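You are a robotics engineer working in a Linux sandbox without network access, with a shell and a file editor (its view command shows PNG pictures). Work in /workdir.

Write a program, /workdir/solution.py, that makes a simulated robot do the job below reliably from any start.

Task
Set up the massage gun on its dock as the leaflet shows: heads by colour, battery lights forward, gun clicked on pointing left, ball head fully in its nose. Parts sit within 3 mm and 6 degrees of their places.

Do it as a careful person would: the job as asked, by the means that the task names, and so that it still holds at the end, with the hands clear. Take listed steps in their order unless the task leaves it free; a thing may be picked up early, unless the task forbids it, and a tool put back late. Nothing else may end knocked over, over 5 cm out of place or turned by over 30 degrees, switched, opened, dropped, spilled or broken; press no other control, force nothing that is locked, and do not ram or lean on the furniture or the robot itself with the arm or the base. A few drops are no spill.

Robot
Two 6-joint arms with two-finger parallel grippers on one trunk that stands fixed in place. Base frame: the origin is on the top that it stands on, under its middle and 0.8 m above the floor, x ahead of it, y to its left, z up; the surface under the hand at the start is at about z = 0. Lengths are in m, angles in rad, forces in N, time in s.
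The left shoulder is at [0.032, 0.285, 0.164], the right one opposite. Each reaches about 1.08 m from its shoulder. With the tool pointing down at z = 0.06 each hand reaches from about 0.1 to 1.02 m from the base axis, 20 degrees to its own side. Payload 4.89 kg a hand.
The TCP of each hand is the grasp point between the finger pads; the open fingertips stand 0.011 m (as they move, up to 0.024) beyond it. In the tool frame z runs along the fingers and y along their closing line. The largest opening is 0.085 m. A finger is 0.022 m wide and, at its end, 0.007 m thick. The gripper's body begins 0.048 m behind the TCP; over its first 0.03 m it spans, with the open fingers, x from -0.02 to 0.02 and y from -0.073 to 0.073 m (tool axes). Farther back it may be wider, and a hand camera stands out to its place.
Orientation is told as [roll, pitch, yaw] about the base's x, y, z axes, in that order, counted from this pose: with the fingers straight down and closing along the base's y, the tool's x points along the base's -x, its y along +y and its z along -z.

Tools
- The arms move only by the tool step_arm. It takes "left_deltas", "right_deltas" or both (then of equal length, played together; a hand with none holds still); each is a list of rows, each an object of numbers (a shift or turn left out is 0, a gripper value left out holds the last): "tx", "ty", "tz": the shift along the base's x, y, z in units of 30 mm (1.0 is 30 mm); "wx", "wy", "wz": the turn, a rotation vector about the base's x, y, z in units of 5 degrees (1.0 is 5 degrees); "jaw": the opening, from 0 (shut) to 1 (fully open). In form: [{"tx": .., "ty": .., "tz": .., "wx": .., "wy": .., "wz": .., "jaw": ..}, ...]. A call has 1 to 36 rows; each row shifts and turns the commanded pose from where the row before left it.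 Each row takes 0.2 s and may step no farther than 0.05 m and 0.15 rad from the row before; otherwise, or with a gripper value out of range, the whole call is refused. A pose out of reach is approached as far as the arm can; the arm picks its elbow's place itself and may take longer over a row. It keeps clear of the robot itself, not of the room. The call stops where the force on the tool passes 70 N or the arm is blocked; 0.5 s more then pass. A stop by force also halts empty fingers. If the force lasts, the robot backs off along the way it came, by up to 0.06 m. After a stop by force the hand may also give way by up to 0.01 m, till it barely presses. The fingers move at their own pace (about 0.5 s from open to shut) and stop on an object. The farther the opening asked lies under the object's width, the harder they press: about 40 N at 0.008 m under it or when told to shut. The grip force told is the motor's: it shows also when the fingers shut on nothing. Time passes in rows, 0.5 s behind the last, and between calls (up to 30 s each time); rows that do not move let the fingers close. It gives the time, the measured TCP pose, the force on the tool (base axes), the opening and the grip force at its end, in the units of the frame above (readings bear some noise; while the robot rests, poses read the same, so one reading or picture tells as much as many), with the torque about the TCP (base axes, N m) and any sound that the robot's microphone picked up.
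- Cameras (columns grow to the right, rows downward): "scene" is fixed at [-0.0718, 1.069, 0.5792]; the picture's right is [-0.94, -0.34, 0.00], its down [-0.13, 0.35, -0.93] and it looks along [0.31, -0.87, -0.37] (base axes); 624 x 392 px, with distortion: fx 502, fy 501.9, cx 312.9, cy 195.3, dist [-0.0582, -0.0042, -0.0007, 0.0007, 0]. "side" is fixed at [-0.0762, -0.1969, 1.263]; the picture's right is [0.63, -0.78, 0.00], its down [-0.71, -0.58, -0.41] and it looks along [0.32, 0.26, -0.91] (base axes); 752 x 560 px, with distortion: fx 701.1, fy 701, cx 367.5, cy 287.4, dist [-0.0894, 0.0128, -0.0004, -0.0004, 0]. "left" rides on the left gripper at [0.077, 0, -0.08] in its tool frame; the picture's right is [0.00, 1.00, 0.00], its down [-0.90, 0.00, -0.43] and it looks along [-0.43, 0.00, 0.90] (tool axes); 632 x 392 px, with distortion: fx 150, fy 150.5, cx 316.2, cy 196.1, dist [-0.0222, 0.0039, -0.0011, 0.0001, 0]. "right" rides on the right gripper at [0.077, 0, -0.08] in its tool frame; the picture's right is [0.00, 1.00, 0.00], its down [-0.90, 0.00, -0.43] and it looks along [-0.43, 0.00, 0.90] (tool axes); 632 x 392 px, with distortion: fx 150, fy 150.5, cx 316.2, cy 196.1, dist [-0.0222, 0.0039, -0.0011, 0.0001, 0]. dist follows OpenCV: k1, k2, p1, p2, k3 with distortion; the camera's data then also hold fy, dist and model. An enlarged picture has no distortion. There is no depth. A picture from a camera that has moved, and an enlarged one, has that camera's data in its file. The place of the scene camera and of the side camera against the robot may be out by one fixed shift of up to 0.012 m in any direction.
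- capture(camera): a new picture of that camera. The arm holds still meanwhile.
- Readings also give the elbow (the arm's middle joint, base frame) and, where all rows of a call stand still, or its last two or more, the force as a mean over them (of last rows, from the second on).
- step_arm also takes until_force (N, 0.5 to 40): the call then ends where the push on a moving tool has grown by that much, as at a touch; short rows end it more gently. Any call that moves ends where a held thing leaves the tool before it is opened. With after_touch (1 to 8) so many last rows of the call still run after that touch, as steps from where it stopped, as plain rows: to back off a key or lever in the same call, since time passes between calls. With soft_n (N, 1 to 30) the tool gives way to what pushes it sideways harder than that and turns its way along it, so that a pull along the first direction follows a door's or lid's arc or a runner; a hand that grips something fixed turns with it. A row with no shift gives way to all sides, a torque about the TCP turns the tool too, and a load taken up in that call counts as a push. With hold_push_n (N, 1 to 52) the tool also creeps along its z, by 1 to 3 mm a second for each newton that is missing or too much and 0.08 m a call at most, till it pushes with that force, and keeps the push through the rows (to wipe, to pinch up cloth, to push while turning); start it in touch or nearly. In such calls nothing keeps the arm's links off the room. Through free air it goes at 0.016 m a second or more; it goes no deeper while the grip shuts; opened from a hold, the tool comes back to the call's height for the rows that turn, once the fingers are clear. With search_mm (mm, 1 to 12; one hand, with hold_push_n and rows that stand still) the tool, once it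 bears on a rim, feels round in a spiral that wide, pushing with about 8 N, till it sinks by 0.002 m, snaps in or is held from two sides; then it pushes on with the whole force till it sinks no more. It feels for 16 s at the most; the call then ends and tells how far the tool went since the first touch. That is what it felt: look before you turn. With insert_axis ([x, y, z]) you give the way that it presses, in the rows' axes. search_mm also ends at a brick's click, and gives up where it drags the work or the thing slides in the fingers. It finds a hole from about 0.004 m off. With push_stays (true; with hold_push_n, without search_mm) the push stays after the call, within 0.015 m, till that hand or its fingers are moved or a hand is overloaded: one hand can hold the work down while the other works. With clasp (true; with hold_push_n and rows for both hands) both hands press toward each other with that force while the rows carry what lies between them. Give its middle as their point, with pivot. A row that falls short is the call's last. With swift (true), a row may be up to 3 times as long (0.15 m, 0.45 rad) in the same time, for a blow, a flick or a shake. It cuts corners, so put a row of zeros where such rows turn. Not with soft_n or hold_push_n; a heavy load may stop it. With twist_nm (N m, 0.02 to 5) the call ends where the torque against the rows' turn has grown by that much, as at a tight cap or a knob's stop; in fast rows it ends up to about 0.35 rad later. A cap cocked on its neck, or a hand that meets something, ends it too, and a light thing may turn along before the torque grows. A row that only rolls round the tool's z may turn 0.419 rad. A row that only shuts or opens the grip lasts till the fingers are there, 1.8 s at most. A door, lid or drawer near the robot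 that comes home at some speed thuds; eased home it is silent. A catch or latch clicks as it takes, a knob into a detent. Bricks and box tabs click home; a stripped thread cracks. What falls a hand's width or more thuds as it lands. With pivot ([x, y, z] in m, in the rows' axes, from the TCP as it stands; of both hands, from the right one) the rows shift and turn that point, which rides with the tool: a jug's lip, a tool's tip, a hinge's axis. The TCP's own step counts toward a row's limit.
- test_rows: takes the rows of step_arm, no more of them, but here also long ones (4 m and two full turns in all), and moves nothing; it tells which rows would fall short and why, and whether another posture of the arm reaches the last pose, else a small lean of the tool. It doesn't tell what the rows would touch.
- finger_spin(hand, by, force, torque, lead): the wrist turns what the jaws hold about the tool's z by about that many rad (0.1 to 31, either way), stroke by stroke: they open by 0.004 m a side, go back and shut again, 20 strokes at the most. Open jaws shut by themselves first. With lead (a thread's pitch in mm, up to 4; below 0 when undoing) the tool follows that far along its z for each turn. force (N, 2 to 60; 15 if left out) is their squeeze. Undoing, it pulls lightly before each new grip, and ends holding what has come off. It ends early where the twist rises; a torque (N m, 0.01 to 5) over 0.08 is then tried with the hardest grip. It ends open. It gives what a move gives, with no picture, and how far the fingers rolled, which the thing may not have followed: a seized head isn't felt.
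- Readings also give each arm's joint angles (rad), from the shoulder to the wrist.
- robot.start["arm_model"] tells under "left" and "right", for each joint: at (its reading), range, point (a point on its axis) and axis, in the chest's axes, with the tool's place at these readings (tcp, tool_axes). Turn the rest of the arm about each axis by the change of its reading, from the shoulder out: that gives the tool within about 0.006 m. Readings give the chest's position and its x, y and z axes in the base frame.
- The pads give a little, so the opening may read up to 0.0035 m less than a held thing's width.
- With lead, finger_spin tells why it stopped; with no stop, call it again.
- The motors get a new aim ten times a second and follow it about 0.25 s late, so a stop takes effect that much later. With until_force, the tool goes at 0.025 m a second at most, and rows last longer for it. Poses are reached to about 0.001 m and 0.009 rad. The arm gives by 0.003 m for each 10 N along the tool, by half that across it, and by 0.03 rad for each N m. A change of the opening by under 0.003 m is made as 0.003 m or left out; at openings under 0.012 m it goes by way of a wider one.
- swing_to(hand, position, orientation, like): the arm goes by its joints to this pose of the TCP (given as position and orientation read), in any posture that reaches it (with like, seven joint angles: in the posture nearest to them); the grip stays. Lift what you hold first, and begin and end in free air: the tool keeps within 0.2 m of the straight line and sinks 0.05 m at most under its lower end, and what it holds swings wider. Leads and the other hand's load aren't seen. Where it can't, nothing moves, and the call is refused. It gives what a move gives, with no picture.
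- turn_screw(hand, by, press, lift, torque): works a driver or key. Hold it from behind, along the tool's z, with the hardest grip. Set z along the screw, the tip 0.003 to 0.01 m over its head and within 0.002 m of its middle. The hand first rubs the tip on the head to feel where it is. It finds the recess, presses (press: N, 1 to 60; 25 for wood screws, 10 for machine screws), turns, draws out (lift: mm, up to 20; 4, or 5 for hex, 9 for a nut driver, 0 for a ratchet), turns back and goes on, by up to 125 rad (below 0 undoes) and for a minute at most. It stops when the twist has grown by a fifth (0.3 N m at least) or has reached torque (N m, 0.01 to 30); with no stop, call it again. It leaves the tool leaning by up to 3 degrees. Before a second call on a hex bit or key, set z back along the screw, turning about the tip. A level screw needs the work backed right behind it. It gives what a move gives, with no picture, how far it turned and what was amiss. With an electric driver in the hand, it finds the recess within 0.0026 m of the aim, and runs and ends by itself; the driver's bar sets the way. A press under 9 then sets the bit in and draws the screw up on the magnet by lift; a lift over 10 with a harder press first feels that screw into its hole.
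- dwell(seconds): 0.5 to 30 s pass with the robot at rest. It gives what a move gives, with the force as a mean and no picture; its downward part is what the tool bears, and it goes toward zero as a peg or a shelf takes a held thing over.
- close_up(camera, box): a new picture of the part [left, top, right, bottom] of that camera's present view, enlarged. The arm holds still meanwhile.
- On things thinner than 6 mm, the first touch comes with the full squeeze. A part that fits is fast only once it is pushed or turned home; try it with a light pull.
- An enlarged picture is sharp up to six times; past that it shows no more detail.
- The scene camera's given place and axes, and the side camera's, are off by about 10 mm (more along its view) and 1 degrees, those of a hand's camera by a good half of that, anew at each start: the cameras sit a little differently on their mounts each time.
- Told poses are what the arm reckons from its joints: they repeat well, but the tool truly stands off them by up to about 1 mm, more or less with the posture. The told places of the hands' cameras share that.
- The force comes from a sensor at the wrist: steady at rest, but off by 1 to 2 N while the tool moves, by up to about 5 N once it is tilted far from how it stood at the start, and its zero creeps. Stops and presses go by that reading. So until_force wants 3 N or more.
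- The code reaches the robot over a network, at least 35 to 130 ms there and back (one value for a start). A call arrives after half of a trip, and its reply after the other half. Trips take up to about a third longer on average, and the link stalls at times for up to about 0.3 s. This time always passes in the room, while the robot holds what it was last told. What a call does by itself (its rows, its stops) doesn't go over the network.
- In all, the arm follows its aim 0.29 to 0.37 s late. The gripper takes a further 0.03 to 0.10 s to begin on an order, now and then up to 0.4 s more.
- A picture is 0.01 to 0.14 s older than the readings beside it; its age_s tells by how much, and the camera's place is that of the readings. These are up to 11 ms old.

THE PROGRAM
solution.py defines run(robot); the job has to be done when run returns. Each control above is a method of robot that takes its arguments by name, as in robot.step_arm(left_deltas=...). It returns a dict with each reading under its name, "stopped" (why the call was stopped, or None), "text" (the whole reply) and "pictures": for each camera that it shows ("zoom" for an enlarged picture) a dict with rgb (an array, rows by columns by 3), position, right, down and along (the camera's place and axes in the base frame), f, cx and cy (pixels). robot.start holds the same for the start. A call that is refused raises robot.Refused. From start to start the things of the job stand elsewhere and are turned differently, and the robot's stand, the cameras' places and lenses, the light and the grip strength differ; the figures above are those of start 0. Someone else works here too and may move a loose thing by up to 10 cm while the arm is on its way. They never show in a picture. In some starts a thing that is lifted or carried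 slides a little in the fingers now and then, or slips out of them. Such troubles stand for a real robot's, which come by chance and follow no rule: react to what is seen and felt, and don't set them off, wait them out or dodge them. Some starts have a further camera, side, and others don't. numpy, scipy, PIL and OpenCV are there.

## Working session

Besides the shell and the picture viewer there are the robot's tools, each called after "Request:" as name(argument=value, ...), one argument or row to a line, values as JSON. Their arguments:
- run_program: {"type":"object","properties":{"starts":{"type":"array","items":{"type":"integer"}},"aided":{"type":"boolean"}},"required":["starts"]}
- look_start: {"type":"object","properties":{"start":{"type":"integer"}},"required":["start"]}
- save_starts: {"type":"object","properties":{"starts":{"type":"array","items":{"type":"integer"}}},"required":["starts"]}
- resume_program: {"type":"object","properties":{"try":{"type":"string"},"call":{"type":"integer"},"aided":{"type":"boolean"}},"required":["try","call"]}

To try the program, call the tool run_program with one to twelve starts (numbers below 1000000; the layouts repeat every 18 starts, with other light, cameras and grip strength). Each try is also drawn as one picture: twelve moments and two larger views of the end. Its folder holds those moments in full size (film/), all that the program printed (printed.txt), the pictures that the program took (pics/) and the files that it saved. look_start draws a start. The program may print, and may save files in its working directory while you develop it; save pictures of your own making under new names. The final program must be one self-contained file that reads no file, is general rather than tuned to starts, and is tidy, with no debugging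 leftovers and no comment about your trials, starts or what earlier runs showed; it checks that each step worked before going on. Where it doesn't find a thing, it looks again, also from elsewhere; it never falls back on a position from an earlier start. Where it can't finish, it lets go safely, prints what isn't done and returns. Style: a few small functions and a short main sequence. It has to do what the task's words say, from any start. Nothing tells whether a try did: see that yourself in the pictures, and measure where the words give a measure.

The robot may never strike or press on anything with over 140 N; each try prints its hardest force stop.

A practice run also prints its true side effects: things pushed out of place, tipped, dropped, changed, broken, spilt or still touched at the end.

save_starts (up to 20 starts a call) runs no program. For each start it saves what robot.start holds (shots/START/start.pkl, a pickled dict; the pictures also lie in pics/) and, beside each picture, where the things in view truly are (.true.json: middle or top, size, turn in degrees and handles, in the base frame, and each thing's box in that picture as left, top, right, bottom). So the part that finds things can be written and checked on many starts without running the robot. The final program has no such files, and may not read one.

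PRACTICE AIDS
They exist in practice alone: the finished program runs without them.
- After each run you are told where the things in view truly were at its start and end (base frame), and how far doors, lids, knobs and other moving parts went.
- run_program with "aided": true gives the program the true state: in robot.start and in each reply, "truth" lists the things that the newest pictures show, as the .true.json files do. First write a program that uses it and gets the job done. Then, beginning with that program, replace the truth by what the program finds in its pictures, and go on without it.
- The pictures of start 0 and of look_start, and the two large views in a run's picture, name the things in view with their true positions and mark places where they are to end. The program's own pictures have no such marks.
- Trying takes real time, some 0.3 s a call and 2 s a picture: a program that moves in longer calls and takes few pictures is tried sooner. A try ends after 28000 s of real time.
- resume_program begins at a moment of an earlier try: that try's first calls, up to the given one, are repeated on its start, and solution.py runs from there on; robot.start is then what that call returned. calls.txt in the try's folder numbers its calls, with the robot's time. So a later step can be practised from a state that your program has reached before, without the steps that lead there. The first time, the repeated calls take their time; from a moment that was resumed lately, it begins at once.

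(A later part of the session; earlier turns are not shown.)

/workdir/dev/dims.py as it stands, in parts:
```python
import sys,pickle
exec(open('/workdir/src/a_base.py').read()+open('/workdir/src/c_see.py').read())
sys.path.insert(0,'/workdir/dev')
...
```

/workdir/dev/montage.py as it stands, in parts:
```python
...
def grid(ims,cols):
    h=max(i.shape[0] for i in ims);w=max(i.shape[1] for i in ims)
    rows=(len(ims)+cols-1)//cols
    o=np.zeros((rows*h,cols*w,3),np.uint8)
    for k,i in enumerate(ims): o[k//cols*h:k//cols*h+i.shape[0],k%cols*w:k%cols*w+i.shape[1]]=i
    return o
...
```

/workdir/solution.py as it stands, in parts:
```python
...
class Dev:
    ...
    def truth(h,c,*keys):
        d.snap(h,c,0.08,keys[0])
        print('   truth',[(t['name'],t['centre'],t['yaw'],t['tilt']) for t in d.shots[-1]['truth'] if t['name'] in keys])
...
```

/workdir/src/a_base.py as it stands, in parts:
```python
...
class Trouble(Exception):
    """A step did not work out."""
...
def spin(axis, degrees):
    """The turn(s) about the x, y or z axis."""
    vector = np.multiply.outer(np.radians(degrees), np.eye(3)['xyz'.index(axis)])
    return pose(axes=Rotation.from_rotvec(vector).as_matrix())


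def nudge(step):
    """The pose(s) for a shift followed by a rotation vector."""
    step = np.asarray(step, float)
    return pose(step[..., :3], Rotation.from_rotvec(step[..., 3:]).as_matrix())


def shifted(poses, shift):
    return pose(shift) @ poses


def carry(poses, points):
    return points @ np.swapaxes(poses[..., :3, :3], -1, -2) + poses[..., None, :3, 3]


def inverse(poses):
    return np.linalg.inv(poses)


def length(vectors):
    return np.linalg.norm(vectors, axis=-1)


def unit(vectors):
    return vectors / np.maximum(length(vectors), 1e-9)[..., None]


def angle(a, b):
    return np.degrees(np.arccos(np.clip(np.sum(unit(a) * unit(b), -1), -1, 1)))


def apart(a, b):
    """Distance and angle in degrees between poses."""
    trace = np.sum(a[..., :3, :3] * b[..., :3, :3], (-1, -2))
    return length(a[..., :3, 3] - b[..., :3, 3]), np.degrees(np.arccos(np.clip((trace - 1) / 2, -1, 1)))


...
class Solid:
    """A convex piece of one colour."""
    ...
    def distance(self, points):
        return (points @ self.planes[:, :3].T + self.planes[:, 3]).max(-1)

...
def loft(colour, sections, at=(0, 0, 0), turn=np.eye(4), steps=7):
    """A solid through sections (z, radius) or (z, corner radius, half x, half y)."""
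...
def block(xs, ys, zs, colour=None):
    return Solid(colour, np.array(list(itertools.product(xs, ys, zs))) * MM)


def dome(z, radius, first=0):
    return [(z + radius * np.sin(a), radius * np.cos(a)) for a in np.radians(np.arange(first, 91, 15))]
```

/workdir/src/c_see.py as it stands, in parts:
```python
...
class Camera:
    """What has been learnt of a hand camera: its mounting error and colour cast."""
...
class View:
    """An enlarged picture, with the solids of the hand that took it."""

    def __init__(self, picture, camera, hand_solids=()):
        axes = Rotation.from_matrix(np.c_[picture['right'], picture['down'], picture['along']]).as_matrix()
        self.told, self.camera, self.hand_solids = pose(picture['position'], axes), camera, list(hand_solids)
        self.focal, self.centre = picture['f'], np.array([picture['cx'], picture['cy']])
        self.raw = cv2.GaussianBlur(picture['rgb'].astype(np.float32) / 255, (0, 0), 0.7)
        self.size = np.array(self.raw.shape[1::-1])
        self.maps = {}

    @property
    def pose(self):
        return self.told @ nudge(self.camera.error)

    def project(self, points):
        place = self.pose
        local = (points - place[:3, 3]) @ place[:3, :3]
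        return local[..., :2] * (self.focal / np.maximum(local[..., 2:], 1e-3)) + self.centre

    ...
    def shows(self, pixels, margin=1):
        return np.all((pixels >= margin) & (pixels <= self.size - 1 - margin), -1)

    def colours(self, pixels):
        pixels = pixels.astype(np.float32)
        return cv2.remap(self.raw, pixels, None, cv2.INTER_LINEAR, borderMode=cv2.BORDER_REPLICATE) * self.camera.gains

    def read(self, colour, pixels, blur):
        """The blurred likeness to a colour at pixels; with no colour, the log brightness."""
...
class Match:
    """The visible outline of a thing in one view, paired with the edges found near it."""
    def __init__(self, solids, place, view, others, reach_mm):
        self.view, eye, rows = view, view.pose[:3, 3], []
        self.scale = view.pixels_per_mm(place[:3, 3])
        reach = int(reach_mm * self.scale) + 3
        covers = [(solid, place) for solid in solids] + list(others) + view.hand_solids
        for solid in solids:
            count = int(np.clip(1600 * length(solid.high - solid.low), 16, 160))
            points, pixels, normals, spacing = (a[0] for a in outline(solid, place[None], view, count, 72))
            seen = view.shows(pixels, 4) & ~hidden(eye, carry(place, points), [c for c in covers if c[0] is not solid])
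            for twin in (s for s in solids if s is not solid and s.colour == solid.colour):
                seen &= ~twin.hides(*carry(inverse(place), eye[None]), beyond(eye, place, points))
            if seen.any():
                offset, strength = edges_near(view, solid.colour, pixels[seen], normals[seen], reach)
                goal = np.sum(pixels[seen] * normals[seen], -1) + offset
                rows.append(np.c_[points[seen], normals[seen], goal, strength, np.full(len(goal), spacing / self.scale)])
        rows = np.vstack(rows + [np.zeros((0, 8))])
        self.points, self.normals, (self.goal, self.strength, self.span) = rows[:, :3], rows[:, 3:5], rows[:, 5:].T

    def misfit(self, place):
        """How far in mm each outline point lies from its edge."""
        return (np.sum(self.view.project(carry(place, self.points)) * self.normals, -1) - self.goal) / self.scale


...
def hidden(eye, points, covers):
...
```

```bash
cd /workdir && python3 - <<'E'
import pickle,sys,cv2,numpy as np
sys.path.insert(0,'dev')
from montage import grid
S=pickle.load(open('runs/009_start4/shots.pkl','rb'))
ims=[s['pic']['rgb'][...,::-1] for s in S]
print([(s['tag'],s['box'],s['pic']['rgb'].shape) for s in S])
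S=pickle.load(open('runs/010_start4/shots.pkl','rb'))
ims+= [s['pic']['rgb'][...,::-1] for s in S[-2:]]
cv2.imwrite('view/a.png',grid(ims,3))
S=pickle.load(open('runs/006_start4/shots.pkl','rb'))
print([(s['tag'],s['box'],s['pic']['rgb'].shape[:2]) for s in S])
E
```

```text
[('flat', [184, 130, 448, 295], (389, 632, 3)), ('flat', [233, 128, 398, 231], (389, 632, 3)), ('battery', [191, 129, 441, 286], (389, 632, 3)), ('battery', [244, 128, 387, 217], (389, 632, 3)), ('massage gun', [170, 130, 460, 312], (389, 632, 3)), ('peg', [279, 140, 352, 186], (389, 632, 3)), ('massage gun', [188, 129, 443, 289], (389, 632, 3))]
[('dock', [195, 50, 435, 199], (389, 632)), ('dock', [195, 50, 435, 199], (389, 632)), ('dock', [196, 50, 435, 199], (389, 632)), ('dock', [220, 64, 412, 183], (389, 632)), ('dock', [219, 65, 410, 184], (389, 632)), ('dock', [221, 65, 412, 185], (389, 632)), ('dock', [194, 49, 435, 200], (389, 632)), ('dock', [195, 50, 434, 199], (389, 632)), ('well', [242, 80, 384, 169], (389, 632)), ('well', [243, 81, 384, 169], (389, 632)), ('well', [243, 79, 386, 169], (389, 632)), ('ball', [259, 90, 369, 159], (389, 632)), ('ball', [259, 92, 369, 161], (389, 632)), ('ball', [254, 98, 361, 164], (389, 632)), ('battery', [231, 74, 397, 178], (389, 632)), ('battery', [231, 78, 398, 183], (389, 632)), ('battery', [232, 77, 401, 182], (389, 632)), ('heads', [255, 87, 372, 161], (389, 632)), ('heads', [261, 96, 366, 162], (389, 632)), ('heads', [256, 88, 373, 161], (389, 632)), ('heads', [261, 96, 367, 163], (389, 632)), ('heads', [255, 89, 372, 162], (389, 632)), ('heads', [261, 97, 367, 163], (389, 632)), ('gun', [235, 78, 392, 176], (389, 632)), ('gun', [234, 89, 386, 184], (389, 632)), ('gun', [234, 89, 385, 183], (389, 632)), ('gun', [234, 79, 393, 178], (389, 632))]
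```

View /workdir/view/a.png

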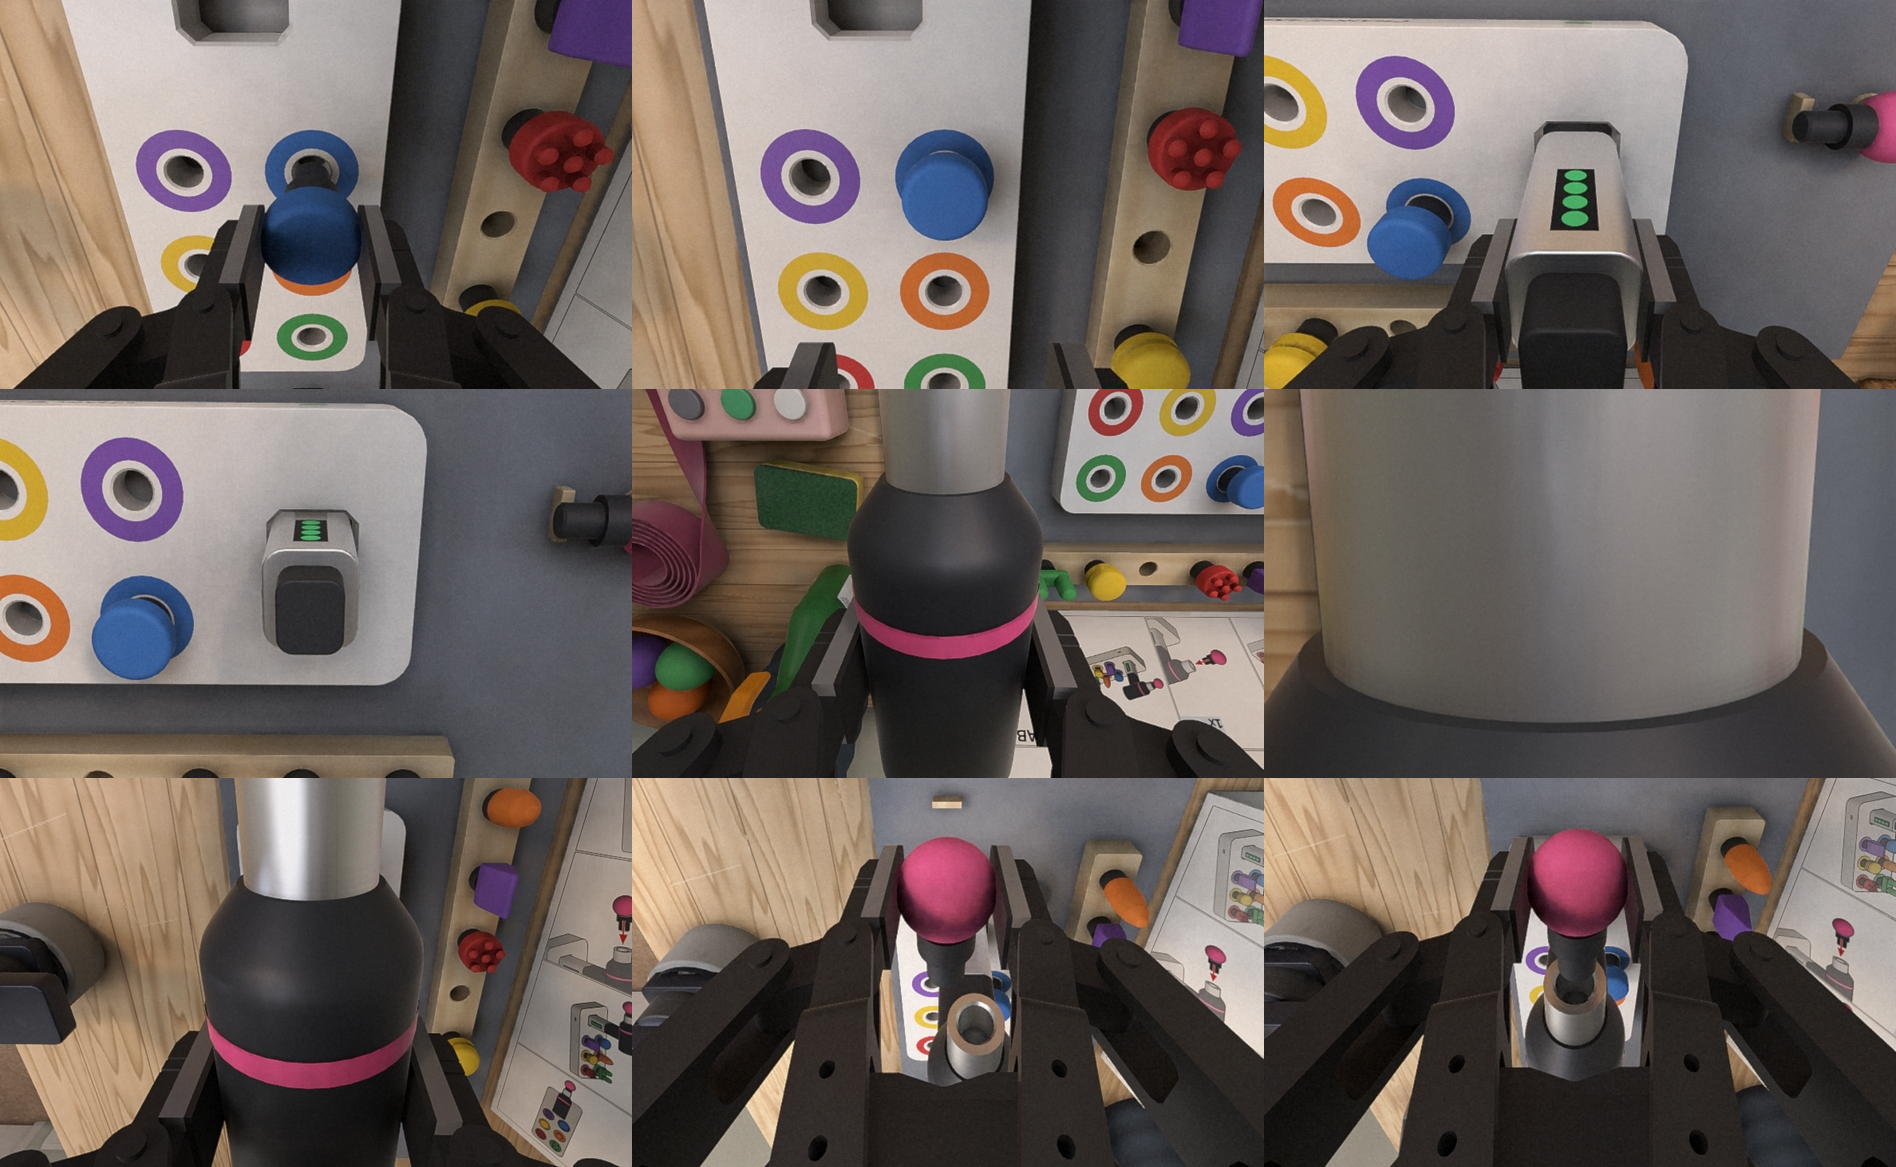

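```bash
cd /workdir && cat > src/b_things.py <<'E'
# ---------------------------------------------------------------- the things of the job

class Thing:
    """A rigid thing. Its first solid is the one to look for; it enters its seat along its own -z.

    holds: (point, closing direction in degrees about z, width); fold: how many turns about z look alike.
    """

    def __init__(self, name, solids, holds=(), fold=1, base=None, seat=np.eye(4), depth=0):
        self.name, self.solids, self.holds, self.fold = name, solids, holds, fold
        self.base, self.seat, self.depth = base, seat, depth * MM
        self.corners = np.vstack([solid.corners for solid in solids])
        self.middle = (self.corners.min(0) + self.corners.max(0)) / 2
        self.radius = length(self.corners - self.middle).max()
        self.alike = spin('z', np.arange(fold) * 360 / fold)


ROUND = 36
SOCKETS = {'green': (29, -102), 'orange': (29, -45), 'blue': (29, 12),
           'red': (-29, -102), 'yellow': (-29, -45), 'purple': (-29, 12)}
BOARD = Thing('board', [block((-135, 135), (-300, 300), (-9, 0), 'grey'), block((57, 93), (-165, 165), (0, 22), 'wood')])
DOCK = Thing('dock', [loft('white', [(-34, 16, 62, 135), (0, 16, 62, 135)])] +
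             [loft(colour, [(0, 21.35), (0.2, 21.35)], (x, y, 0), steps=9) for colour, (x, y) in SOCKETS.items()])
STEM = [loft('black', [(18, 11.5), (30, 11.5)]), loft('black', [(0, 6.8), (1.2, 8), (18, 8)])]
SIDEWAYS = spin('y', -90)


def all_round(z, width):
    return [((0, 0, z), turn, width) for turn in range(0, 180, 12)]


def head(name, solids, holds, fold):
    seat = shifted(spin('z', -90), np.r_[SOCKETS[solids[0].colour], -18] * MM)
    return Thing(name + ' head', solids + STEM, holds, fold, DOCK, seat, 18)


HEADS = [
    head('fork', [loft('green', [(30, 4, 17, 5), (33, 7, 21, 9), (41, 7, 21, 9)])] +
         [loft('green', [(41, 8.4)] + dome(59.4, 8.4), (x, 0, 0)) for x in (-12.6, 12.6)],
         [((0, 0, 42), 90, 17), ((0, 0, 42), 0, 42)], 2),
    head('bullet', [loft('orange', [(30, 12.3), (45, 12.5), (52, 11.2), (60, 8.3), (65, 4.4), (68, 0.5)])],
         all_round(41, 25), ROUND),
    head('flat', [loft('blue', [(30, 11.5), (36, 17), (46.5, 17), (48, 15.5)])], all_round(42, 34), ROUND),
    head('spiked', [loft('red', [(30, 12), (34, 16), (45.5, 16), (47, 14.5)])] +
         [loft('red', [(47, 3.6), (51, 3.6), (55, 0.3)], spin('z', turn)[:3, 0] * -out, steps=3)
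          for turn, out in [(0, 0)] + [(72 * k, 10.5) for k in range(5)]], all_round(41, 32), 5),
    head('cushion', [loft('yellow', [(30, 12), (34, 17), (49, 17), (52, 15), (56, 0.5)])], all_round(42, 34), ROUND),
    head('wedge', [loft('purple', [(30, 2, 14.5, 9.5), (32, 3, 16, 11), (66, 1.5, 16, 2.5)])],
         [((0, 0, 43), 0, 32), ((0, 0, 30), 90, 23)], 2)]
BATTERY = Thing('battery', [loft('black', [(82, 5.5, 11.5, 13.5), (100, 5.5, 11.5, 13.5)]),
                            loft('silver', [(0, 9, 18, 20), (82, 9, 18, 20)]),
                            block((-6, 6), (-20.3, -20), (49, 76), 'black')],
                [((0, 0, z), turn, width) for z in (70, 52) for turn, width in ((0, 36), (90, 40))],
                1, DOCK, shifted(spin('z', -90), [0, 88 * MM, -28 * MM]), 28)
GUN = Thing('gun', [loft('black', [(-51.5, 20), (-47.5, 23.8), (21.8, 23.8)], (0, 0, 64), SIDEWAYS),
                    loft('pink', [(21.8, 23.9), (27.9, 23.9)], (0, 0, 64), SIDEWAYS),
                    loft('black', [(27.9, 23.8), (41.5, 23.8), (53.6, 14.9)], (0, 0, 64), SIDEWAYS),
                    loft('silver', [(53.6, 12.4), (76.3, 12.4)], (0, 0, 64), SIDEWAYS),
                    loft('black', [(0, 7.5, 17.5, 20), (50, 7.5, 17.5, 20)])],
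            [((x, 0, 64), 90, 47.6) for x in (0, 14)] + [((0, y, z), 0, 35) for y in (-8, 0, 8) for z in (15, 21)],
            1, BATTERY, pose([0, 0, 82 * MM]), 18)
BALL = Thing('ball head', [loft('pink', dome(46, 18.1, -60))] + STEM, all_round(46, 36), ROUND,
             GUN, shifted(SIDEWAYS, [-58.3 * MM, 0, 64 * MM]), 18)
PARTS = HEADS + [BATTERY, GUN, BALL]

# Round the board the bench is cluttered: the hands keep out of these spaces, given from the board's middle.
KEEP_OUT = [block((-400, 500), (-900, 900), (-60, -9)),
            Solid(None, np.array([(x, y, z) for x, z in ((158, -9), (310, 260), (400, 260), (400, -9))
                                  for y in (-235, 235)]) * MM),
            block((360, 500), (-900, 900), (0, 800)), block((-40, 500), (-900, 900), (770, 800)),
            block((-140, 140), (360, 560), (-9, 70)), block((160, 360), (300, 560), (-9, 70)),
            block((-130, -45), (-480, -320), (-9, 55)), block((-45, 60), (-430, -325), (-9, 26)),
            block((65, 175), (-400, -330), (-9, 220)), block((185, 360), (-490, -335), (-9, 325)),
            block((-140, 360), (-700, -430), (-9, 80))]
TRUNK = block((-150, 60), (-55, 55), (0, 900))


E
cat > src/e_reach.py <<'E'
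# ---------------------------------------------------------------- reach and clearance

DOWN = np.diag([-1.0, 1.0, -1.0, 1.0])
SHOULDER = np.array([0.06, 0.42, 0.164])
LENS = pose([0.077, 0, -0.08], [[0, -0.903, -0.43], [1, 0, 0], [0, -0.43, 0.903]])
ROOMY = 0.03


def fingertip(opening):
    """How far the fingertips stand beyond the TCP."""
    return 23.5 * MM - 13 * MM * (np.asarray(opening) / 0.085) ** 2.6


def gripper(opening, width=None):
    """Spheres (x, y, z, radius) that cover the gripper while it moves between two openings, in the tool frame."""
    pad, tip = opening / 2 / MM, fingertip(width or opening) / MM
    groups = [((-7.2, 0, 7.2), (pad + 3.8,), (tip - 3.8, tip - 10), 4), ((-4, 4), (pad + 7.5,), tip - np.r_[15:40:8], 7.5),
              ((0,), (pad + 21,), (tip - 52,), 14), ((-9, 9), (pad + 11,), (tip - 52,), 10),
              ((0,), (10, 32, 54), (-69,), 21), ((55, 82), (4,), (-101,), 24), ((-37,), (10,), (-97, -112), 21)]
    return MM * np.array([(x, y * sign, z, radius) for xs, ys, zs, radius in groups
                          for x, y, z, sign in itertools.product(xs, ys, zs, (1, -1))])


def posture(side, tools):
    """For tool poses: spheres along the arm, its bearing, the last joint's angle and whether the pose is in reach."""
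    mirror = np.array([1, side, 1])
    across, ahead = tools[..., :3, 0] * mirror, tools[..., :3, 2] * mirror
    wrist = tools[..., :3, 3] * mirror - 0.242 * ahead - SHOULDER
    span = length(wrist[..., :2])
    bearing = np.arctan2(wrist[..., 1], wrist[..., 0]) + np.arcsin(0.134 / np.maximum(span, 0.134))
    outward = np.stack([np.cos(bearing), np.sin(bearing), 0 * bearing], -1)
    inward = np.cross(outward, UP)
    link = unit(np.cross(inward, ahead))
    second = wrist - 0.1 * link
    first = second - 0.134 * inward
    out, reach = np.sum(first * outward, -1), length(first)
    lift = np.arctan2(first[..., 2], out) + np.arccos(np.clip((0.425 ** 2 + reach ** 2 - 0.392 ** 2) / (0.85 * reach), -1, 1))
    elbow = 0.425 * (np.cos(lift)[..., None] * outward + np.sin(lift)[..., None] * UP)
    roll = np.arctan2(np.sum(np.cross(link, across) * ahead, -1), -np.sum(link * across, -1))
    links = [(0.138 * inward, elbow + 0.138 * inward, 0.06), (elbow, first, 0.052), (first, second, 0.05),
             (second - 0.015 * link, wrist, 0.047), (wrist - 0.015 * ahead, wrist + 0.125 * ahead, 0.043)]
    spheres = np.stack([np.insert((a + (b - a) * share + SHOULDER) * mirror, 3, radius, -1)
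                        for a, b, radius in links for share in np.linspace(0, 1, 5)], -2)
    within = (span > 0.19) & (out > 0.09) & (reach > 0.2) & (reach < 0.8) & (abs(roll) < 2.9) & (ahead[..., 2] < -0.3)
    return spheres, bearing, roll, within


def placed(poses, spheres):
    centres = carry(poses, spheres[..., :3])
    return np.concatenate([centres, np.broadcast_to(spheres[..., 3:], centres.shape[:-1] + (1,))], -1)


def clearance(spheres, obstacles):
    """The least gap, up to ROOMY, between each set of spheres and the (solid, pose) obstacles."""
    flat = spheres.reshape(-1, 4)
    gaps = np.full(len(flat), ROOMY)
    for solid, place in obstacles:
        local = (flat[:, :3] - place[:3, 3]) @ place[:3, :3]
        near = np.flatnonzero(np.maximum(local - solid.high, solid.low - local).max(1) - flat[:, 3] < gaps)
        gaps[near] = np.minimum(gaps[near], solid.distance(local[near]) - flat[near, 3])
    return gaps.reshape(spheres.shape[:-1]).min(-1)


def leeway(side, tools, spheres, obstacles):
    """The clearance of the arm, and of spheres that ride with the tool; -1 where a pose is out of reach."""
    arm, _, _, within = posture(side, tools)
    gaps = np.full(within.shape, -1.0)
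    gaps[within] = clearance(np.concatenate([arm, placed(tools, spheres)], -2)[within], obstacles)
    return gaps


def upright(lean, yaw):
    """The tool pointing down, turned by yaw degrees and then leant by a level rotation vector."""
    return pose(axes=Rotation.from_rotvec(lean).as_matrix()) @ spin('z', yaw) @ DOWN


def sweep(side, start, end, stride=0.035):
    """Tool poses on the straight way from start to end, turning the way round that the wrist allows."""
    ends = np.stack([start, end])
    leans = unit(np.cross(-UP, ends[:, :3, 2])) * np.radians(angle(-UP, ends[:, :3, 2]))[:, None]
    level = inverse(upright(leans, 0) @ DOWN) @ ends @ DOWN
    yaws = np.degrees(np.arctan2(level[:, 1, 0], level[:, 0, 0]))
    _, bearing, roll, _ = posture(side, ends)
    yaws[1] += 360 * np.round((side * np.degrees(np.diff(roll + bearing)[0]) - np.diff(yaws)[0]) / 360)
    turn = np.radians(abs(yaws[1] - yaws[0])) + length(leans[1] - leans[0])
    share = np.linspace(0, 1, 2 + int(max(apart(start, end)[0] / stride, turn / 0.13)))[1:]
    mix = np.c_[1 - share, share]
    return shifted(upright(mix @ leans, mix @ yaws), mix @ ends[:, :3, 3])


E
python3 - <<'E'
import re
s=open('/workdir/src/c_see.py').read()
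s=s.replace('''    """An enlarged picture, with the solids of the hand that took it."""

    def __init__(self, picture, camera, hand_solids=()):
        axes = Rotation.from_matrix(np.c_[picture['right'], picture['down'], picture['along']]).as_matrix()
        self.told, self.camera, self.hand_solids = pose(picture['position'], axes), camera, list(hand_solids)
''','''    """An enlarged picture, with the spheres of the fingers that stand in it."""

    def __init__(self, picture, camera, fingers=np.zeros((0, 4))):
        axes = Rotation.from_matrix(np.c_[picture['right'], picture['down'], picture['along']]).as_matrix()
        self.told, self.camera, self.fingers = pose(picture['position'], axes), camera, fingers
''')
s=s.replace('''    def colours(self, pixels):''','''    def sees(self, points):
        """Whether points lie in the picture and not behind the fingers."""
        eye = self.pose[:3, 3]
        rays, centres = unit(points - eye), self.fingers[:, :3] - eye
        along = np.clip(rays @ centres.T, 0, length(points - eye)[..., None])
        misses = np.sum(centres ** 2, -1) - 2 * along * (rays @ centres.T) + along ** 2
        return self.shows(self.project(points), 4) & np.all(misses > (self.fingers[:, 3] + MM) ** 2, -1)

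    def colours(self, pixels):''')
s=s.replace("list(others) + view.hand_solids","list(others)")
s=s.replace("seen = view.shows(pixels, 4) & ~hidden(","seen = view.sees(carry(place, points)) & ~hidden(")
open('/workdir/src/c_see.py','w').write(s)
E
cat > dev/lib.py <<'E'
import sys,pickle,glob,time
sys.path.insert(0,'/workdir/dev')
exec(''.join(open(f).read() for f in sorted(glob.glob('/workdir/src/*.py'))))
from montage import grid
np.set_printoptions(suppress=True,linewidth=170,precision=4)
def tool_of(pos,ori): return pose(pos,Rotation.from_euler('xyz',ori).as_matrix())@DOWN
def overlay(view,items,others=(),scale=1):
    im=(view.raw[...,::-1]*255).astype(np.uint8).copy()
    if scale!=1: im=cv2.resize(im,None,fx=scale,fy=scale,interpolation=cv2.INTER_CUBIC)
    for solids,place in items:
        m=Match(solids,place,view,others,0.8)
        if not len(m.points): continue
        uv=(view.project(carry(place,m.points))+0.5)*scale-0.5; ok=(m.strength>0.25)&(abs(m.misfit(place))<0.6+0.6/m.scale)
        for p,o in zip(uv,ok): cv2.circle(im,tuple((p*16).astype(int)),14,(255,255,0) if o else (0,0,255),-1,cv2.LINE_AA,4)
    return im
E
cat > /tmp/t.py <<'E'
exec(open('/workdir/dev/lib.py').read())
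st=pickle.load(open('/workdir/shots/0/start.pkl','rb'))
rng=np.random.default_rng(0)
for h,side in(('left',1),('right',-1)):
    m=st['arm_model'][h]; err=[]
    for k in range(200):
        q=np.array(m['at']); dq=rng.uniform(-1,1,7)*[0.8,0.3,0,0.5,0.6,0.6,2]
        T=pose(m['tcp'],np.array(m['tool_axes']).T); E=np.array(m['point'][3])
        for j in range(6,-1,-1):
            a=np.array(m['axis'][j]); p=np.array(m['point'][j])
            M=pose(p)@nudge(np.r_[0,0,0,a*dq[j]])@pose(-p); T=M@T
            if j<3: E=carry(M,E[None])[0]
        T=shifted(T,[0,0,.164]); sp,b,r,w=posture(side,T)
        if w: err.append([b+q[0]+dq[0],r-q[6]-dq[6],length(sp[5,:3]-E-[0,0,.164])])
    print(h,len(err),abs(np.array(err)).max(0))
a=shifted(upright([0.3,0.2,0],100),[.4,.1,.3]); b=shifted(upright([-0.5,0.1,0],-150),[.3,-.1,.2])
for side in (1,-1):
    P=sweep(side,a,b); print(len(P),apart(P[-1],b),apart(P[:-1],P[1:])[1].max(),posture(side,P)[2].round(1))
ims=[]
for f,idx in (('009',[0,2,4]),('010',[-1]),):
    S=pickle.load(open(f'/workdir/runs/{f}_start4/shots.pkl','rb'))
    for i in idx:
        s=S[i]; T=tool_of(s['pos'],s['ori']); sp=gripper(s['width']); sp=sp[sp[:,2]>-0.09]
        cam=Camera(); cam.error=np.load('/workdir/dev/cal.npy')[:6] if s['hand']=='left' else np.zeros(6)
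        v=View(s['pic'],cam,placed(T,sp))
        u,w=np.meshgrid(np.arange(0,632,4),np.arange(0,389,4)); P=carry(v.pose,np.c_[(np.c_[u.ravel(),w.ravel()]-v.centre)/v.focal,np.ones(u.size)])
        im=(v.raw[...,::-1]**0.6*255).astype(np.uint8).copy(); hid=~v.sees(P); im[w.ravel()[hid],u.ravel()[hid]]=(0,255,255); ims.append(im)
cv2.imwrite('/workdir/view/a.png',grid(ims,2))
E
python3 /tmp/t.py
```

```text
left 200 [0.0003 0.0002 0.007 ]
right 200 [0.0003 0.0004 0.0071]
40 (np.float64(0.0), np.float64(0.0)) 6.446180478545233 [ 2.2  2.1  2.   1.9  1.8  1.7  1.6  1.4  1.3  1.2  1.1  1.   0.9  0.8  0.7  0.6  0.5  0.4  0.3  0.2  0.1 -0.  -0.1 -0.2 -0.3 -0.4 -0.5 -0.6 -0.8 -0.9 -1.  -1.1 -1.2
 -1.3 -1.4 -1.5 -1.6 -1.7 -1.7 -1.8]
21 (np.float64(0.0), np.float64(0.0)) 5.517399135819293 [-1.2 -1.3 -1.4 -1.5 -1.6 -1.6 -1.7 -1.8 -1.9 -2.  -2.1 -2.1 -2.2 -2.3 -2.4 -2.5 -2.5 -2.6 -2.7 -2.8 -2.8]
```

View /workdir/view/a.png

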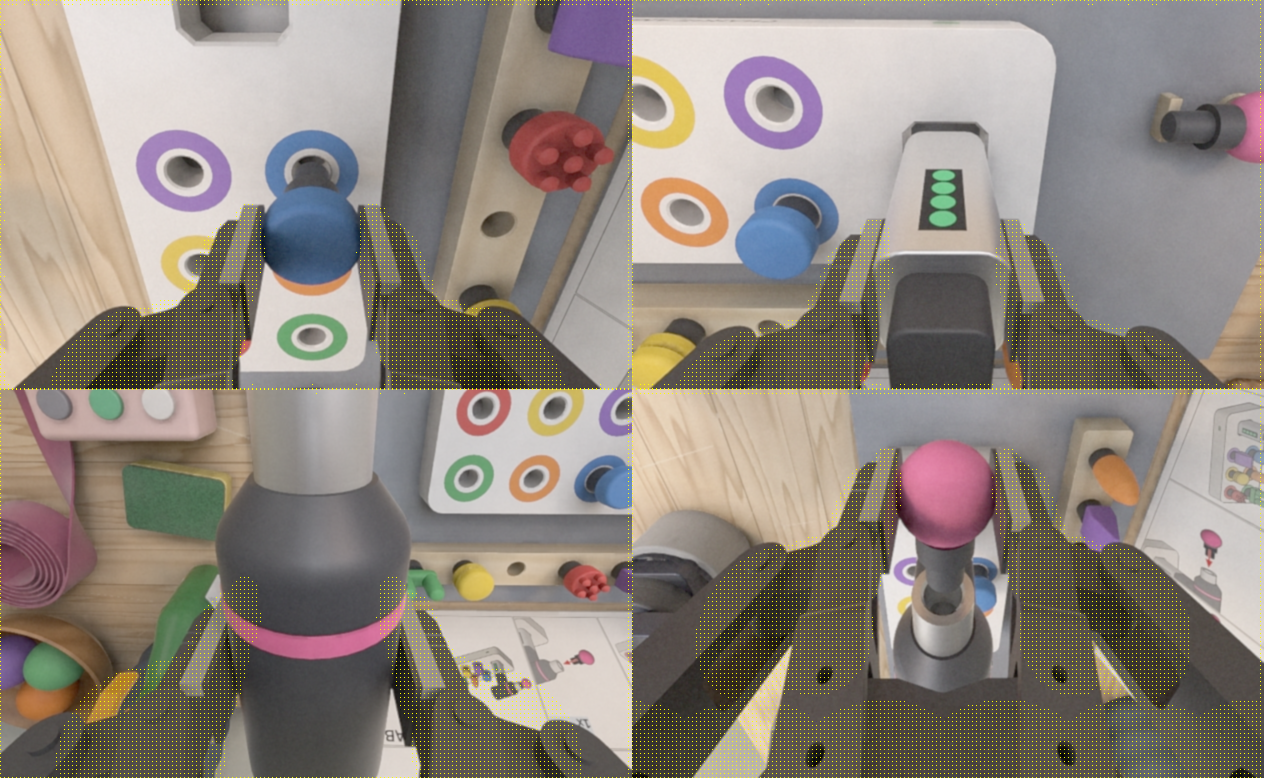

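```bash
cd /workdir && df -h /workdir | tail -1 && python3 - <<'E'
s=open('/workdir/src/e_reach.py').read()
s=s.replace("((0,), (pad + 21,), (tip - 52,), 14), ((-9, 9), (pad + 11,), (tip - 52,), 10),\n","((0,), (pad + 21,), (tip - 52,), 14), ((-9, 9), (pad + 11,), (tip - 52,), 10),\n              ((-5, 5), (pad + 8, pad + 31), (tip - 68,), 15),\n")
open('/workdir/src/e_reach.py','w').write(s)
E
cat > src/g_hand.py <<'E'
# ---------------------------------------------------------------- moving

class Hand:
    """One arm with its gripper and its camera."""

    def __init__(self, robot, name):
        self.robot, self.name, self.side = robot, name, 1 if name == 'left' else -1
        self.reply, self.camera = robot.start, Camera()
        self.load = np.zeros((0, 4))

    def read(self, key):
        return self.reply[f'{self.name}_{key}']

    @property
    def pose(self):
        return pose(self.read('position'), Rotation.from_euler('xyz', self.read('orientation')).as_matrix()) @ DOWN

    @property
    def spheres(self):
        return np.vstack([gripper(self.read('width')), self.load])

    def send(self, rows, **options):
        """Plays rows, and tells whether something stopped the hand."""
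        for first in range(0, len(rows), 36):
            self.reply = self.robot.step_arm(**{f'{self.name}_deltas': rows[first:first + 36]}, **options)
            if self.reply['stopped']:
                return True
        return False

    def rows(self, poses):
        poses = np.concatenate([[self.pose], poses])
        turns = Rotation.from_matrix(poses[1:, :3, :3] @ poses[:-1, :3, :3].swapaxes(1, 2)).as_rotvec()
        steps = np.c_[np.diff(poses[:, :3, 3], axis=0) / 0.03, np.degrees(turns) / 5]
        return [dict(zip(('tx', 'ty', 'tz', 'wx', 'wy', 'wz'), step)) for step in steps.tolist()]

    def route(self, stops, stride=0.035):
        """The poses of the straight ways through the stops, with a halt at each."""
        ways = [sweep(self.side, a, b, stride) for a, b in zip([self.pose] + stops, stops)]
        return np.concatenate([np.concatenate([way, way[-1:]]) for way in ways])

    def go(self, *stops, within=2 * MM):
        """Moves through free air, and makes sure of having arrived."""
        for way in (list(stops), [stops[-1]], [stops[-1]]):
            if self.send(self.rows(self.route(way))):
                raise Trouble(f'the {self.name} hand was stopped: {self.reply["stopped"]}')
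            off, turned = apart(self.pose, stops[-1])
            if off < within and turned < 0.6 or off > 0.015:
                break
        if off > 3 * MM or turned > 2:
            raise Trouble(f'the {self.name} hand fell short of its aim')

    def feel(self, target, force, stride=5 * MM):
        """Moves straight on till the target or a touch, and tells how far short it ended."""
        self.send(self.rows(sweep(self.side, self.pose, target, stride)), until_force=force)
        return apart(self.pose, target)[0]

    def travel(self, target, obstacles):
        """Goes up, across and down to the target, no higher than it has to."""
        start, best = self.pose, (0, None)
        for height in np.arange(max(start[2, 3], target[2, 3]), max(start[2, 3], target[2, 3], 0.42) + MM, 0.025):
            over = [shifted(end, UP * (height - end[2, 3])) for end in (start, target)]
            rise, cross, sink = (leeway(self.side, sweep(self.side, a, b, 0.015), self.spheres, obstacles)
                                 for a, b in zip([start] + over, over + [target]))
            if cross.min() > best[0] + 2 * MM and min(rise.min(), sink.min()) > min(rise[0], sink[-1], 5 * MM) - 3 * MM:
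                best = cross.min(), over
            if best[0] > 0.02:
                break
        if best[1] is None:
            raise Trouble(f'the {self.name} hand has no clear way')
        self.go(*[stop for stop, end in zip(best[1], (start, target)) if apart(stop, end)[0] > MM], target)

    def jaws(self, opening):
        self.send([{'jaw': float(np.clip(opening / 0.085, 0, 1))}, {}])
        return self.read('width')

    def snap(self, centre, radius):
        """An enlarged picture of what lies within the radius of a point."""
        x, y, z = carry(inverse(self.pose @ LENS), centre[None])[0]
        middle = np.array([316, 196]) + 150 * np.array([x, y]) / max(z, 0.03)
        half = np.clip(150 * radius / max(z, 0.03), 33, 196) * np.array([316 / 196, 1])
        middle = np.clip(middle, half, [632, 392] - half)
        reply = self.robot.close_up(camera=self.name, box=np.r_[middle - half, middle + half].astype(int).tolist())
        fingers = gripper(self.read('width'))
        return View(reply['pictures']['zoom'], self.camera, placed(self.pose, fingers[fingers[:, 2] > -0.09]))

    def look(self, centre, radius, distance, slant, bearing, obstacles, yaw=None):
        """Takes a picture of a place from a direction, or from as near to that direction as the arm gets."""
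        yaws = np.arange(-180, 180, 20)
        for slant, distance in itertools.product(slant * np.array([1, 0.7, 0.35, 0]), distance + np.array([0, 0.05, 0.1])):
            tools = upright(np.radians(slant) * spin('z', bearing)[:3, 1], yaws)
            tools = shifted(tools, centre - distance * tools[:, :3, 2] - (tools @ LENS)[:, :3, 3])
            effort = abs(posture(self.side, tools)[2] - posture(self.side, self.pose)[2]) if yaw is None \
                else -np.cos(np.radians(yaws - yaw))
            free = leeway(self.side, tools, self.spheres, obstacles) > 0.02
            for tool in tools[free][np.argsort(effort[free])][:4]:
                try:
                    self.travel(tool, obstacles)
                except Trouble:
                    continue
                return [self.snap(centre, radius)]
        return []

    def park(self):
        self.go(shifted(self.pose, UP * max(0.38 - self.pose[2, 3], 0)), shifted(DOWN, [0.36, 0.66 * self.side, 0.38]))


E
cat > dev/collect.py <<'E'
import pickle,time
def run(robot):
    shots=[]; truth={}
    class Spy:
        start=robot.start
        def __getattr__(s,k): return getattr(robot,k)
        def close_up(s,**k):
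            r=robot.close_up(**k); h=hands[k['camera']]
            shots.append(dict(hand=k['camera'],tag=tag,pic=r['pictures']['zoom'],tool=h.pose,width=h.read('width')))
            for t in r['truth']: truth[t['name']]=t
            return r
    hands={n:Hand(Spy(),n) for n in('left','right')}
    for t in robot.start['truth']: truth[t['name']]=t
    Y0=round((truth['ball massage head']['centre'][1]-0.231)*20)/20
    board=pose([0.32,Y0,0.009]); D=np.array([0.265,Y0,0.043])
    obst=[(s,board) for s in KEEP_OUT+[block((-200,200),(-400,400),(0,105))]]+[(TRUNK,np.eye(4))]
    L,R=hands['left'],hands['right']
    R.park()
    L.go(shifted(L.pose,UP*(0.38-L.pose[2,3])),shifted(DOWN,[0.38,0,0.38]))
    tag='over'; L.snap(np.array([0.32,0,0]),0.3)
    def cal(h):
        for dist,sl,b,yaw in ((0.27,0,0,0),(0.3,30,90,120),(0.3,30,210,0),(0.3,30,330,-120)):
            if not h.look(D,0.12,dist,sl,b,obst,yaw): print('no view',h.name,b)
    tag='cal'; cal(L)
    tag='survey'
    for y in (-0.22,0,0.22):
        for b in (45,135,225,315):
            if not L.look(np.array([0.32,Y0+y,0.03]),0.15,0.33,35,b,obst): print('no view',y,b)
    L.park(); tag='cal'; cal(R)
    pickle.dump(dict(shots=shots,truth=truth,Y0=Y0),open('survey.pkl','wb'))
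    print([round(float(angle(-UP,s['tool'][:3,2]))) for s in shots])
E
cat > dev/build.sh <<'E'
#!/bin/sh
# usage: dev/build.sh [extra dev files appended]
cd /workdir && cat src/*.py "$@" | python3 -c "import sys; open('solution.py','w').write(sys.stdin.read().rstrip()+'\n')" && python3 -c "import ast;ast.parse(open('solution.py').read())" && wc -l solution.py
E
chmod +x dev/build.sh; dev/build.sh dev/collect.py
```

```text
/dev/vda        252G  1.8G   80G   3% /
601 solution.py
```

Request:
run_program(
  starts=[108,114],
  aided=true,
)

```text
start 108: the program ran to its end; ended at 106 s after 64 calls; force stops 0; side effects: none; picture: runs/013_start108/film.png
truly, at the start (base frame, m): flat massage head middle [0.395, 0.022, 0.037], turned -90.0 degrees; bullet massage head middle [0.395, 0.188, 0.047], turned -90.0 degrees; fork massage head middle [0.395, -0.088, 0.047], turned -90.0 degrees; wedge massage head middle [0.395, 0.132, 0.046], turned -90.0 degrees; cushion massage head middle [0.395, -0.033, 0.041], turned -90.0 degrees; spiked massage head middle [0.395, 0.077, 0.041], turned -90.0 degrees; battery pack middle [0.34, 0.255, 0.059], turned 38.0 degrees; ball massage head middle [0.25, 0.281, 0.029], turned -90.0 degrees; massage gun middle [0.278, -0.182, 0.053], turned 0.0 degrees; mat spray trigger middle [0.41, -0.319, 0.18], turned to -0.0 degrees (shut 0.0, open 20.0); foam roller middle [0.58, -0.36, 0.165], turned 0.0 degrees; mat spray middle [0.44, -0.315, 0.112], turned 8.0 degrees; massage gun leaflet middle [0.568, 0.05, 0.133], turned -90.0 degrees; sponge middle [0.325, -0.325, 0.016]; add key middle [0.231, -0.305, 0.059], slid to -0.0 (shut 0.0, open 0.002); massage ball middle [0.532, -0.508, 0.038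], turned 0.0 degrees
truly, at the end (base frame, m): flat massage head middle [0.395, 0.022, 0.037], turned -90.0 degrees; bullet massage head middle [0.395, 0.188, 0.047], turned -90.0 degrees; fork massage head middle [0.395, -0.088, 0.047], turned -90.0 degrees; wedge massage head middle [0.395, 0.132, 0.046], turned -90.0 degrees; cushion massage head middle [0.395, -0.033, 0.041], turned -90.0 degrees; spiked massage head middle [0.395, 0.077, 0.041], turned -90.0 degrees; battery pack middle [0.34, 0.255, 0.059], turned 38.0 degrees; ball massage head middle [0.25, 0.281, 0.029], turned -90.0 degrees; massage gun middle [0.278, -0.182, 0.053], turned 0.0 degrees; resistance band middle [0.327, -0.654, 0.002], its own corners [[0.198, -0.735, 0.0], [0.39, -0.695, 0.004], [0.384, -0.577, 0.003], [0.191, -0.617, 0.0]], 29% lying open; yoga block middle [0.315, 0.485, 0.038], turned -9.0 degrees; massage ball middle [0.532, -0.572, 0.038], turned 0.0 degrees; stretch strap middle [0.381, -0.499, 0.019], its own corners [[0.218, -0.465, 0.002], [0.411, -0.52, 0.001], [0.411, -0.52, 0.041], [0.218, -0.425, 0.002]], 21% lying open; mat spray trigger middle [0.41, -0.319, 0.18], turned to -0.0 degrees (shut 0.0, open 20.0); massage ball middle [0.532, -0.508, 0.038], turned 0.0 degrees; ball bowl middle [0.55, -0.54, 0.028], turned 0.0 degrees
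truly, parts that move: mat spray trigger turns from 0 (shut) to 20 (open) degrees: -0 at the start, -0 to -0 on the way, -0 at the end; add key slides from 0 (shut) to 2 (open) mm: -0 at the start, -0 to -0 on the way, -0 at the end; start key slides from 0 (shut) to 2 (open) mm: -0 at the start, -0 to -0 on the way, -0 at the end
no view right 0
no view right 90
no view right 210
no view right 330
[0, 0, 30, 21, 30, 35, 35, 0, 25, 35, 35, 24, 35, 0, 0, 35, 35]

start 114: the program crashed; ended at 124 s after 84 calls; force stops 0; side effects: none; picture: runs/013_start114/film.png
truly, at the start (base frame, m): flat massage head middle [0.395, -0.178, 0.037], turned -90.0 degrees; bullet massage head middle [0.35, 0.056, 0.021], turned 45.0 degrees; fork massage head middle [0.328, -0.317, 0.043], turned 154.0 degrees; wedge massage head middle [0.442, -0.019, 0.042], turned 6.0 degrees; cushion massage head middle [0.361, -0.253, 0.037], turned -160.0 degrees; spiked massage head middle [0.395, -0.123, 0.041], turned -90.0 degrees; battery pack middle [0.452, 0.116, 0.059], turned -33.0 degrees; ball massage head middle [0.25, 0.081, 0.029], turned -90.0 degrees; massage gun middle [0.278, -0.382, 0.053], turned 0.0 degrees; mat spray trigger middle [0.41, -0.519, 0.18], turned to -0.0 degrees (shut 0.0, open 20.0); massage gun leaflet middle [0.568, -0.15, 0.133], turned -90.0 degrees; mat spray middle [0.44, -0.515, 0.112], turned 8.0 degrees; foam roller middle [0.58, -0.56, 0.165], turned 0.0 degrees; add key middle [0.231, -0.505, 0.059], slid to -0.0 (shut 0.0, open 0.002); start key middle [0.231, -0.545, 0.059], slid to -0.0 (shut 0.0, open 0.002); sponge middle [0.325, -0.525, 0.016]
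truly, at the end (base frame, m): flat massage head middle [0.395, -0.178, 0.037], turned -90.0 degrees; bullet massage head middle [0.35, 0.056, 0.021], turned 45.0 degrees; fork massage head middle [0.328, -0.317, 0.043], turned 154.0 degrees; wedge massage head middle [0.442, -0.019, 0.042], turned 6.0 degrees; cushion massage head middle [0.361, -0.253, 0.037], turned -160.0 degrees; spiked massage head middle [0.395, -0.123, 0.041], turned -90.0 degrees; battery pack middle [0.452, 0.116, 0.059], turned -33.0 degrees; ball massage head middle [0.25, 0.081, 0.029], turned -90.0 degrees; massage gun middle [0.278, -0.382, 0.053], turned 0.0 degrees; mat spray trigger middle [0.41, -0.519, 0.18], turned to -0.0 degrees (shut 0.0, open 20.0); massage gun leaflet middle [0.568, -0.15, 0.133], turned -90.0 degrees; foam roller middle [0.58, -0.56, 0.165], turned 0.0 degrees; mat spray middle [0.44, -0.515, 0.112], turned 8.0 degrees; clear key middle [0.231, -0.585, 0.059], slid to -0.0 (shut 0.0, open 0.002); stretch strap middle [0.381, -0.699, 0.019], its own corners [[0.218, -0.665, 0.002], [0.411, -0.72, 0.001], [0.411, -0.72, 0.041], [0.218, -0.625, 0.002]], 21% lying open; start key middle [0.231, -0.545, 0.059], slid to -0.0 (shut 0.0, open 0.002)
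truly, parts that move: mat spray trigger turns from 0 (shut) to 20 (open) degrees: -0 at the start, -0 to -0 on the way, -0 at the end; add key slides from 0 (shut) to 2 (open) mm: -0 at the start, -0 to -0 on the way, -0 at the end; start key slides from 0 (shut) to 2 (open) mm: -0 at the start, -0 to -0 on the way, -0 at the end; clear key slides from 0 (shut) to 2 (open) mm: -0 at the start, -0 to -0 on the way, -0 at the end
no view -0.22 225
no view -0.22 315
Traceback (most recent call last):
  File "solution.py", line 599, in run
    L.park(); tag='cal'; cal(R)
    ~~~~~~^^
  File "solution.py", line 568, in park
    self.go(shifted(self.pose, UP * max(0.38 - self.pose[2, 3], 0)), shifted(DOWN, [0.36, 0.66 * self.side, 0.38]))
    ~~~~~~~^^^^^^^^^^^^^^^^^^^^^^^^^^^^^^^^^^^^^^^^^^^^^^^^^^^^^^^^^^^^^^^^^^^^^^^^^^^^^^^^^^^^^^^^^^^^^^^^^^^^^^^^
  File "solution.py", line 514, in go
    raise Trouble(f'the {self.name} hand fell short of its aim')
<run_path>.Trouble: the left hand fell short of its aim
```

```bash
ls /workdir/runs
```

```text
002_start4
003_start15
005_start4
006_start4
007_start4
008_start4
009_start4
010_start4
011_start4
012_start4
013_start108
013_start114
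```

```bash
cd /workdir && ls runs/013_start114; tail -12 runs/013_start114/calls.txt | cut -c1-150; cat > dev/probe.py <<'E'
import pickle,time
def run(robot):
    hands={n:Hand(robot,n) for n in('left','right')}
    L,R=hands['left'],hands['right']
    R.park()
    L.go(shifted(L.pose,UP*(0.38-L.pose[2,3])),shifted(DOWN,[0.38,0.1,0.3]))
    rng=np.random.default_rng(1); out=[]; t0=time.time()
    while len(out)<900 and time.time()-t0<400:
        b=rng.uniform(0,2*np.pi); t=np.radians(rng.uniform(0,65))
        T=shifted(upright(t*np.array([np.cos(b),np.sin(b),0]),rng.uniform(-180,180)),rng.uniform([0.12,-0.5,0.04],[0.5,0.45,0.35]))
        sp,be,ro,w=posture(1,T)
        if abs(ro)>2.9: continue
        W=T[:3,3]-0.242*T[:3,2]
        if length(W[:2]-SHOULDER[:2])>0.35 and W[0]>0.25 and W[1]>-0.3 and rng.random()<0.85: continue
        if W[0]<-0.02: continue
        way=sweep(1,L.pose,T); way=way[np.unique(np.linspace(0,len(way)-1,6).astype(int))]
        r=robot.test_rows(left_deltas=L.rows(way))
        out.append((way,r['text']))
    pickle.dump((L.pose,out),open('probe.pkl','wb')); print(len(out),time.time()-t0)
E
dev/build.sh dev/probe.py
```

```text
calls.txt
film
film.png
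pics
printed.txt
solution.py
73 101.3 s close_up
74 103.5 s step_arm
75 103.7 s close_up
76 109.5 s step_arm
77 109.6 s close_up
78 113.6 s step_arm
79 113.7 s close_up
80 118.0 s step_arm
81 118.1 s close_up
82 121.5 s step_arm
83 121.7 s close_up
84 123.7 s step_arm
589 solution.py
```

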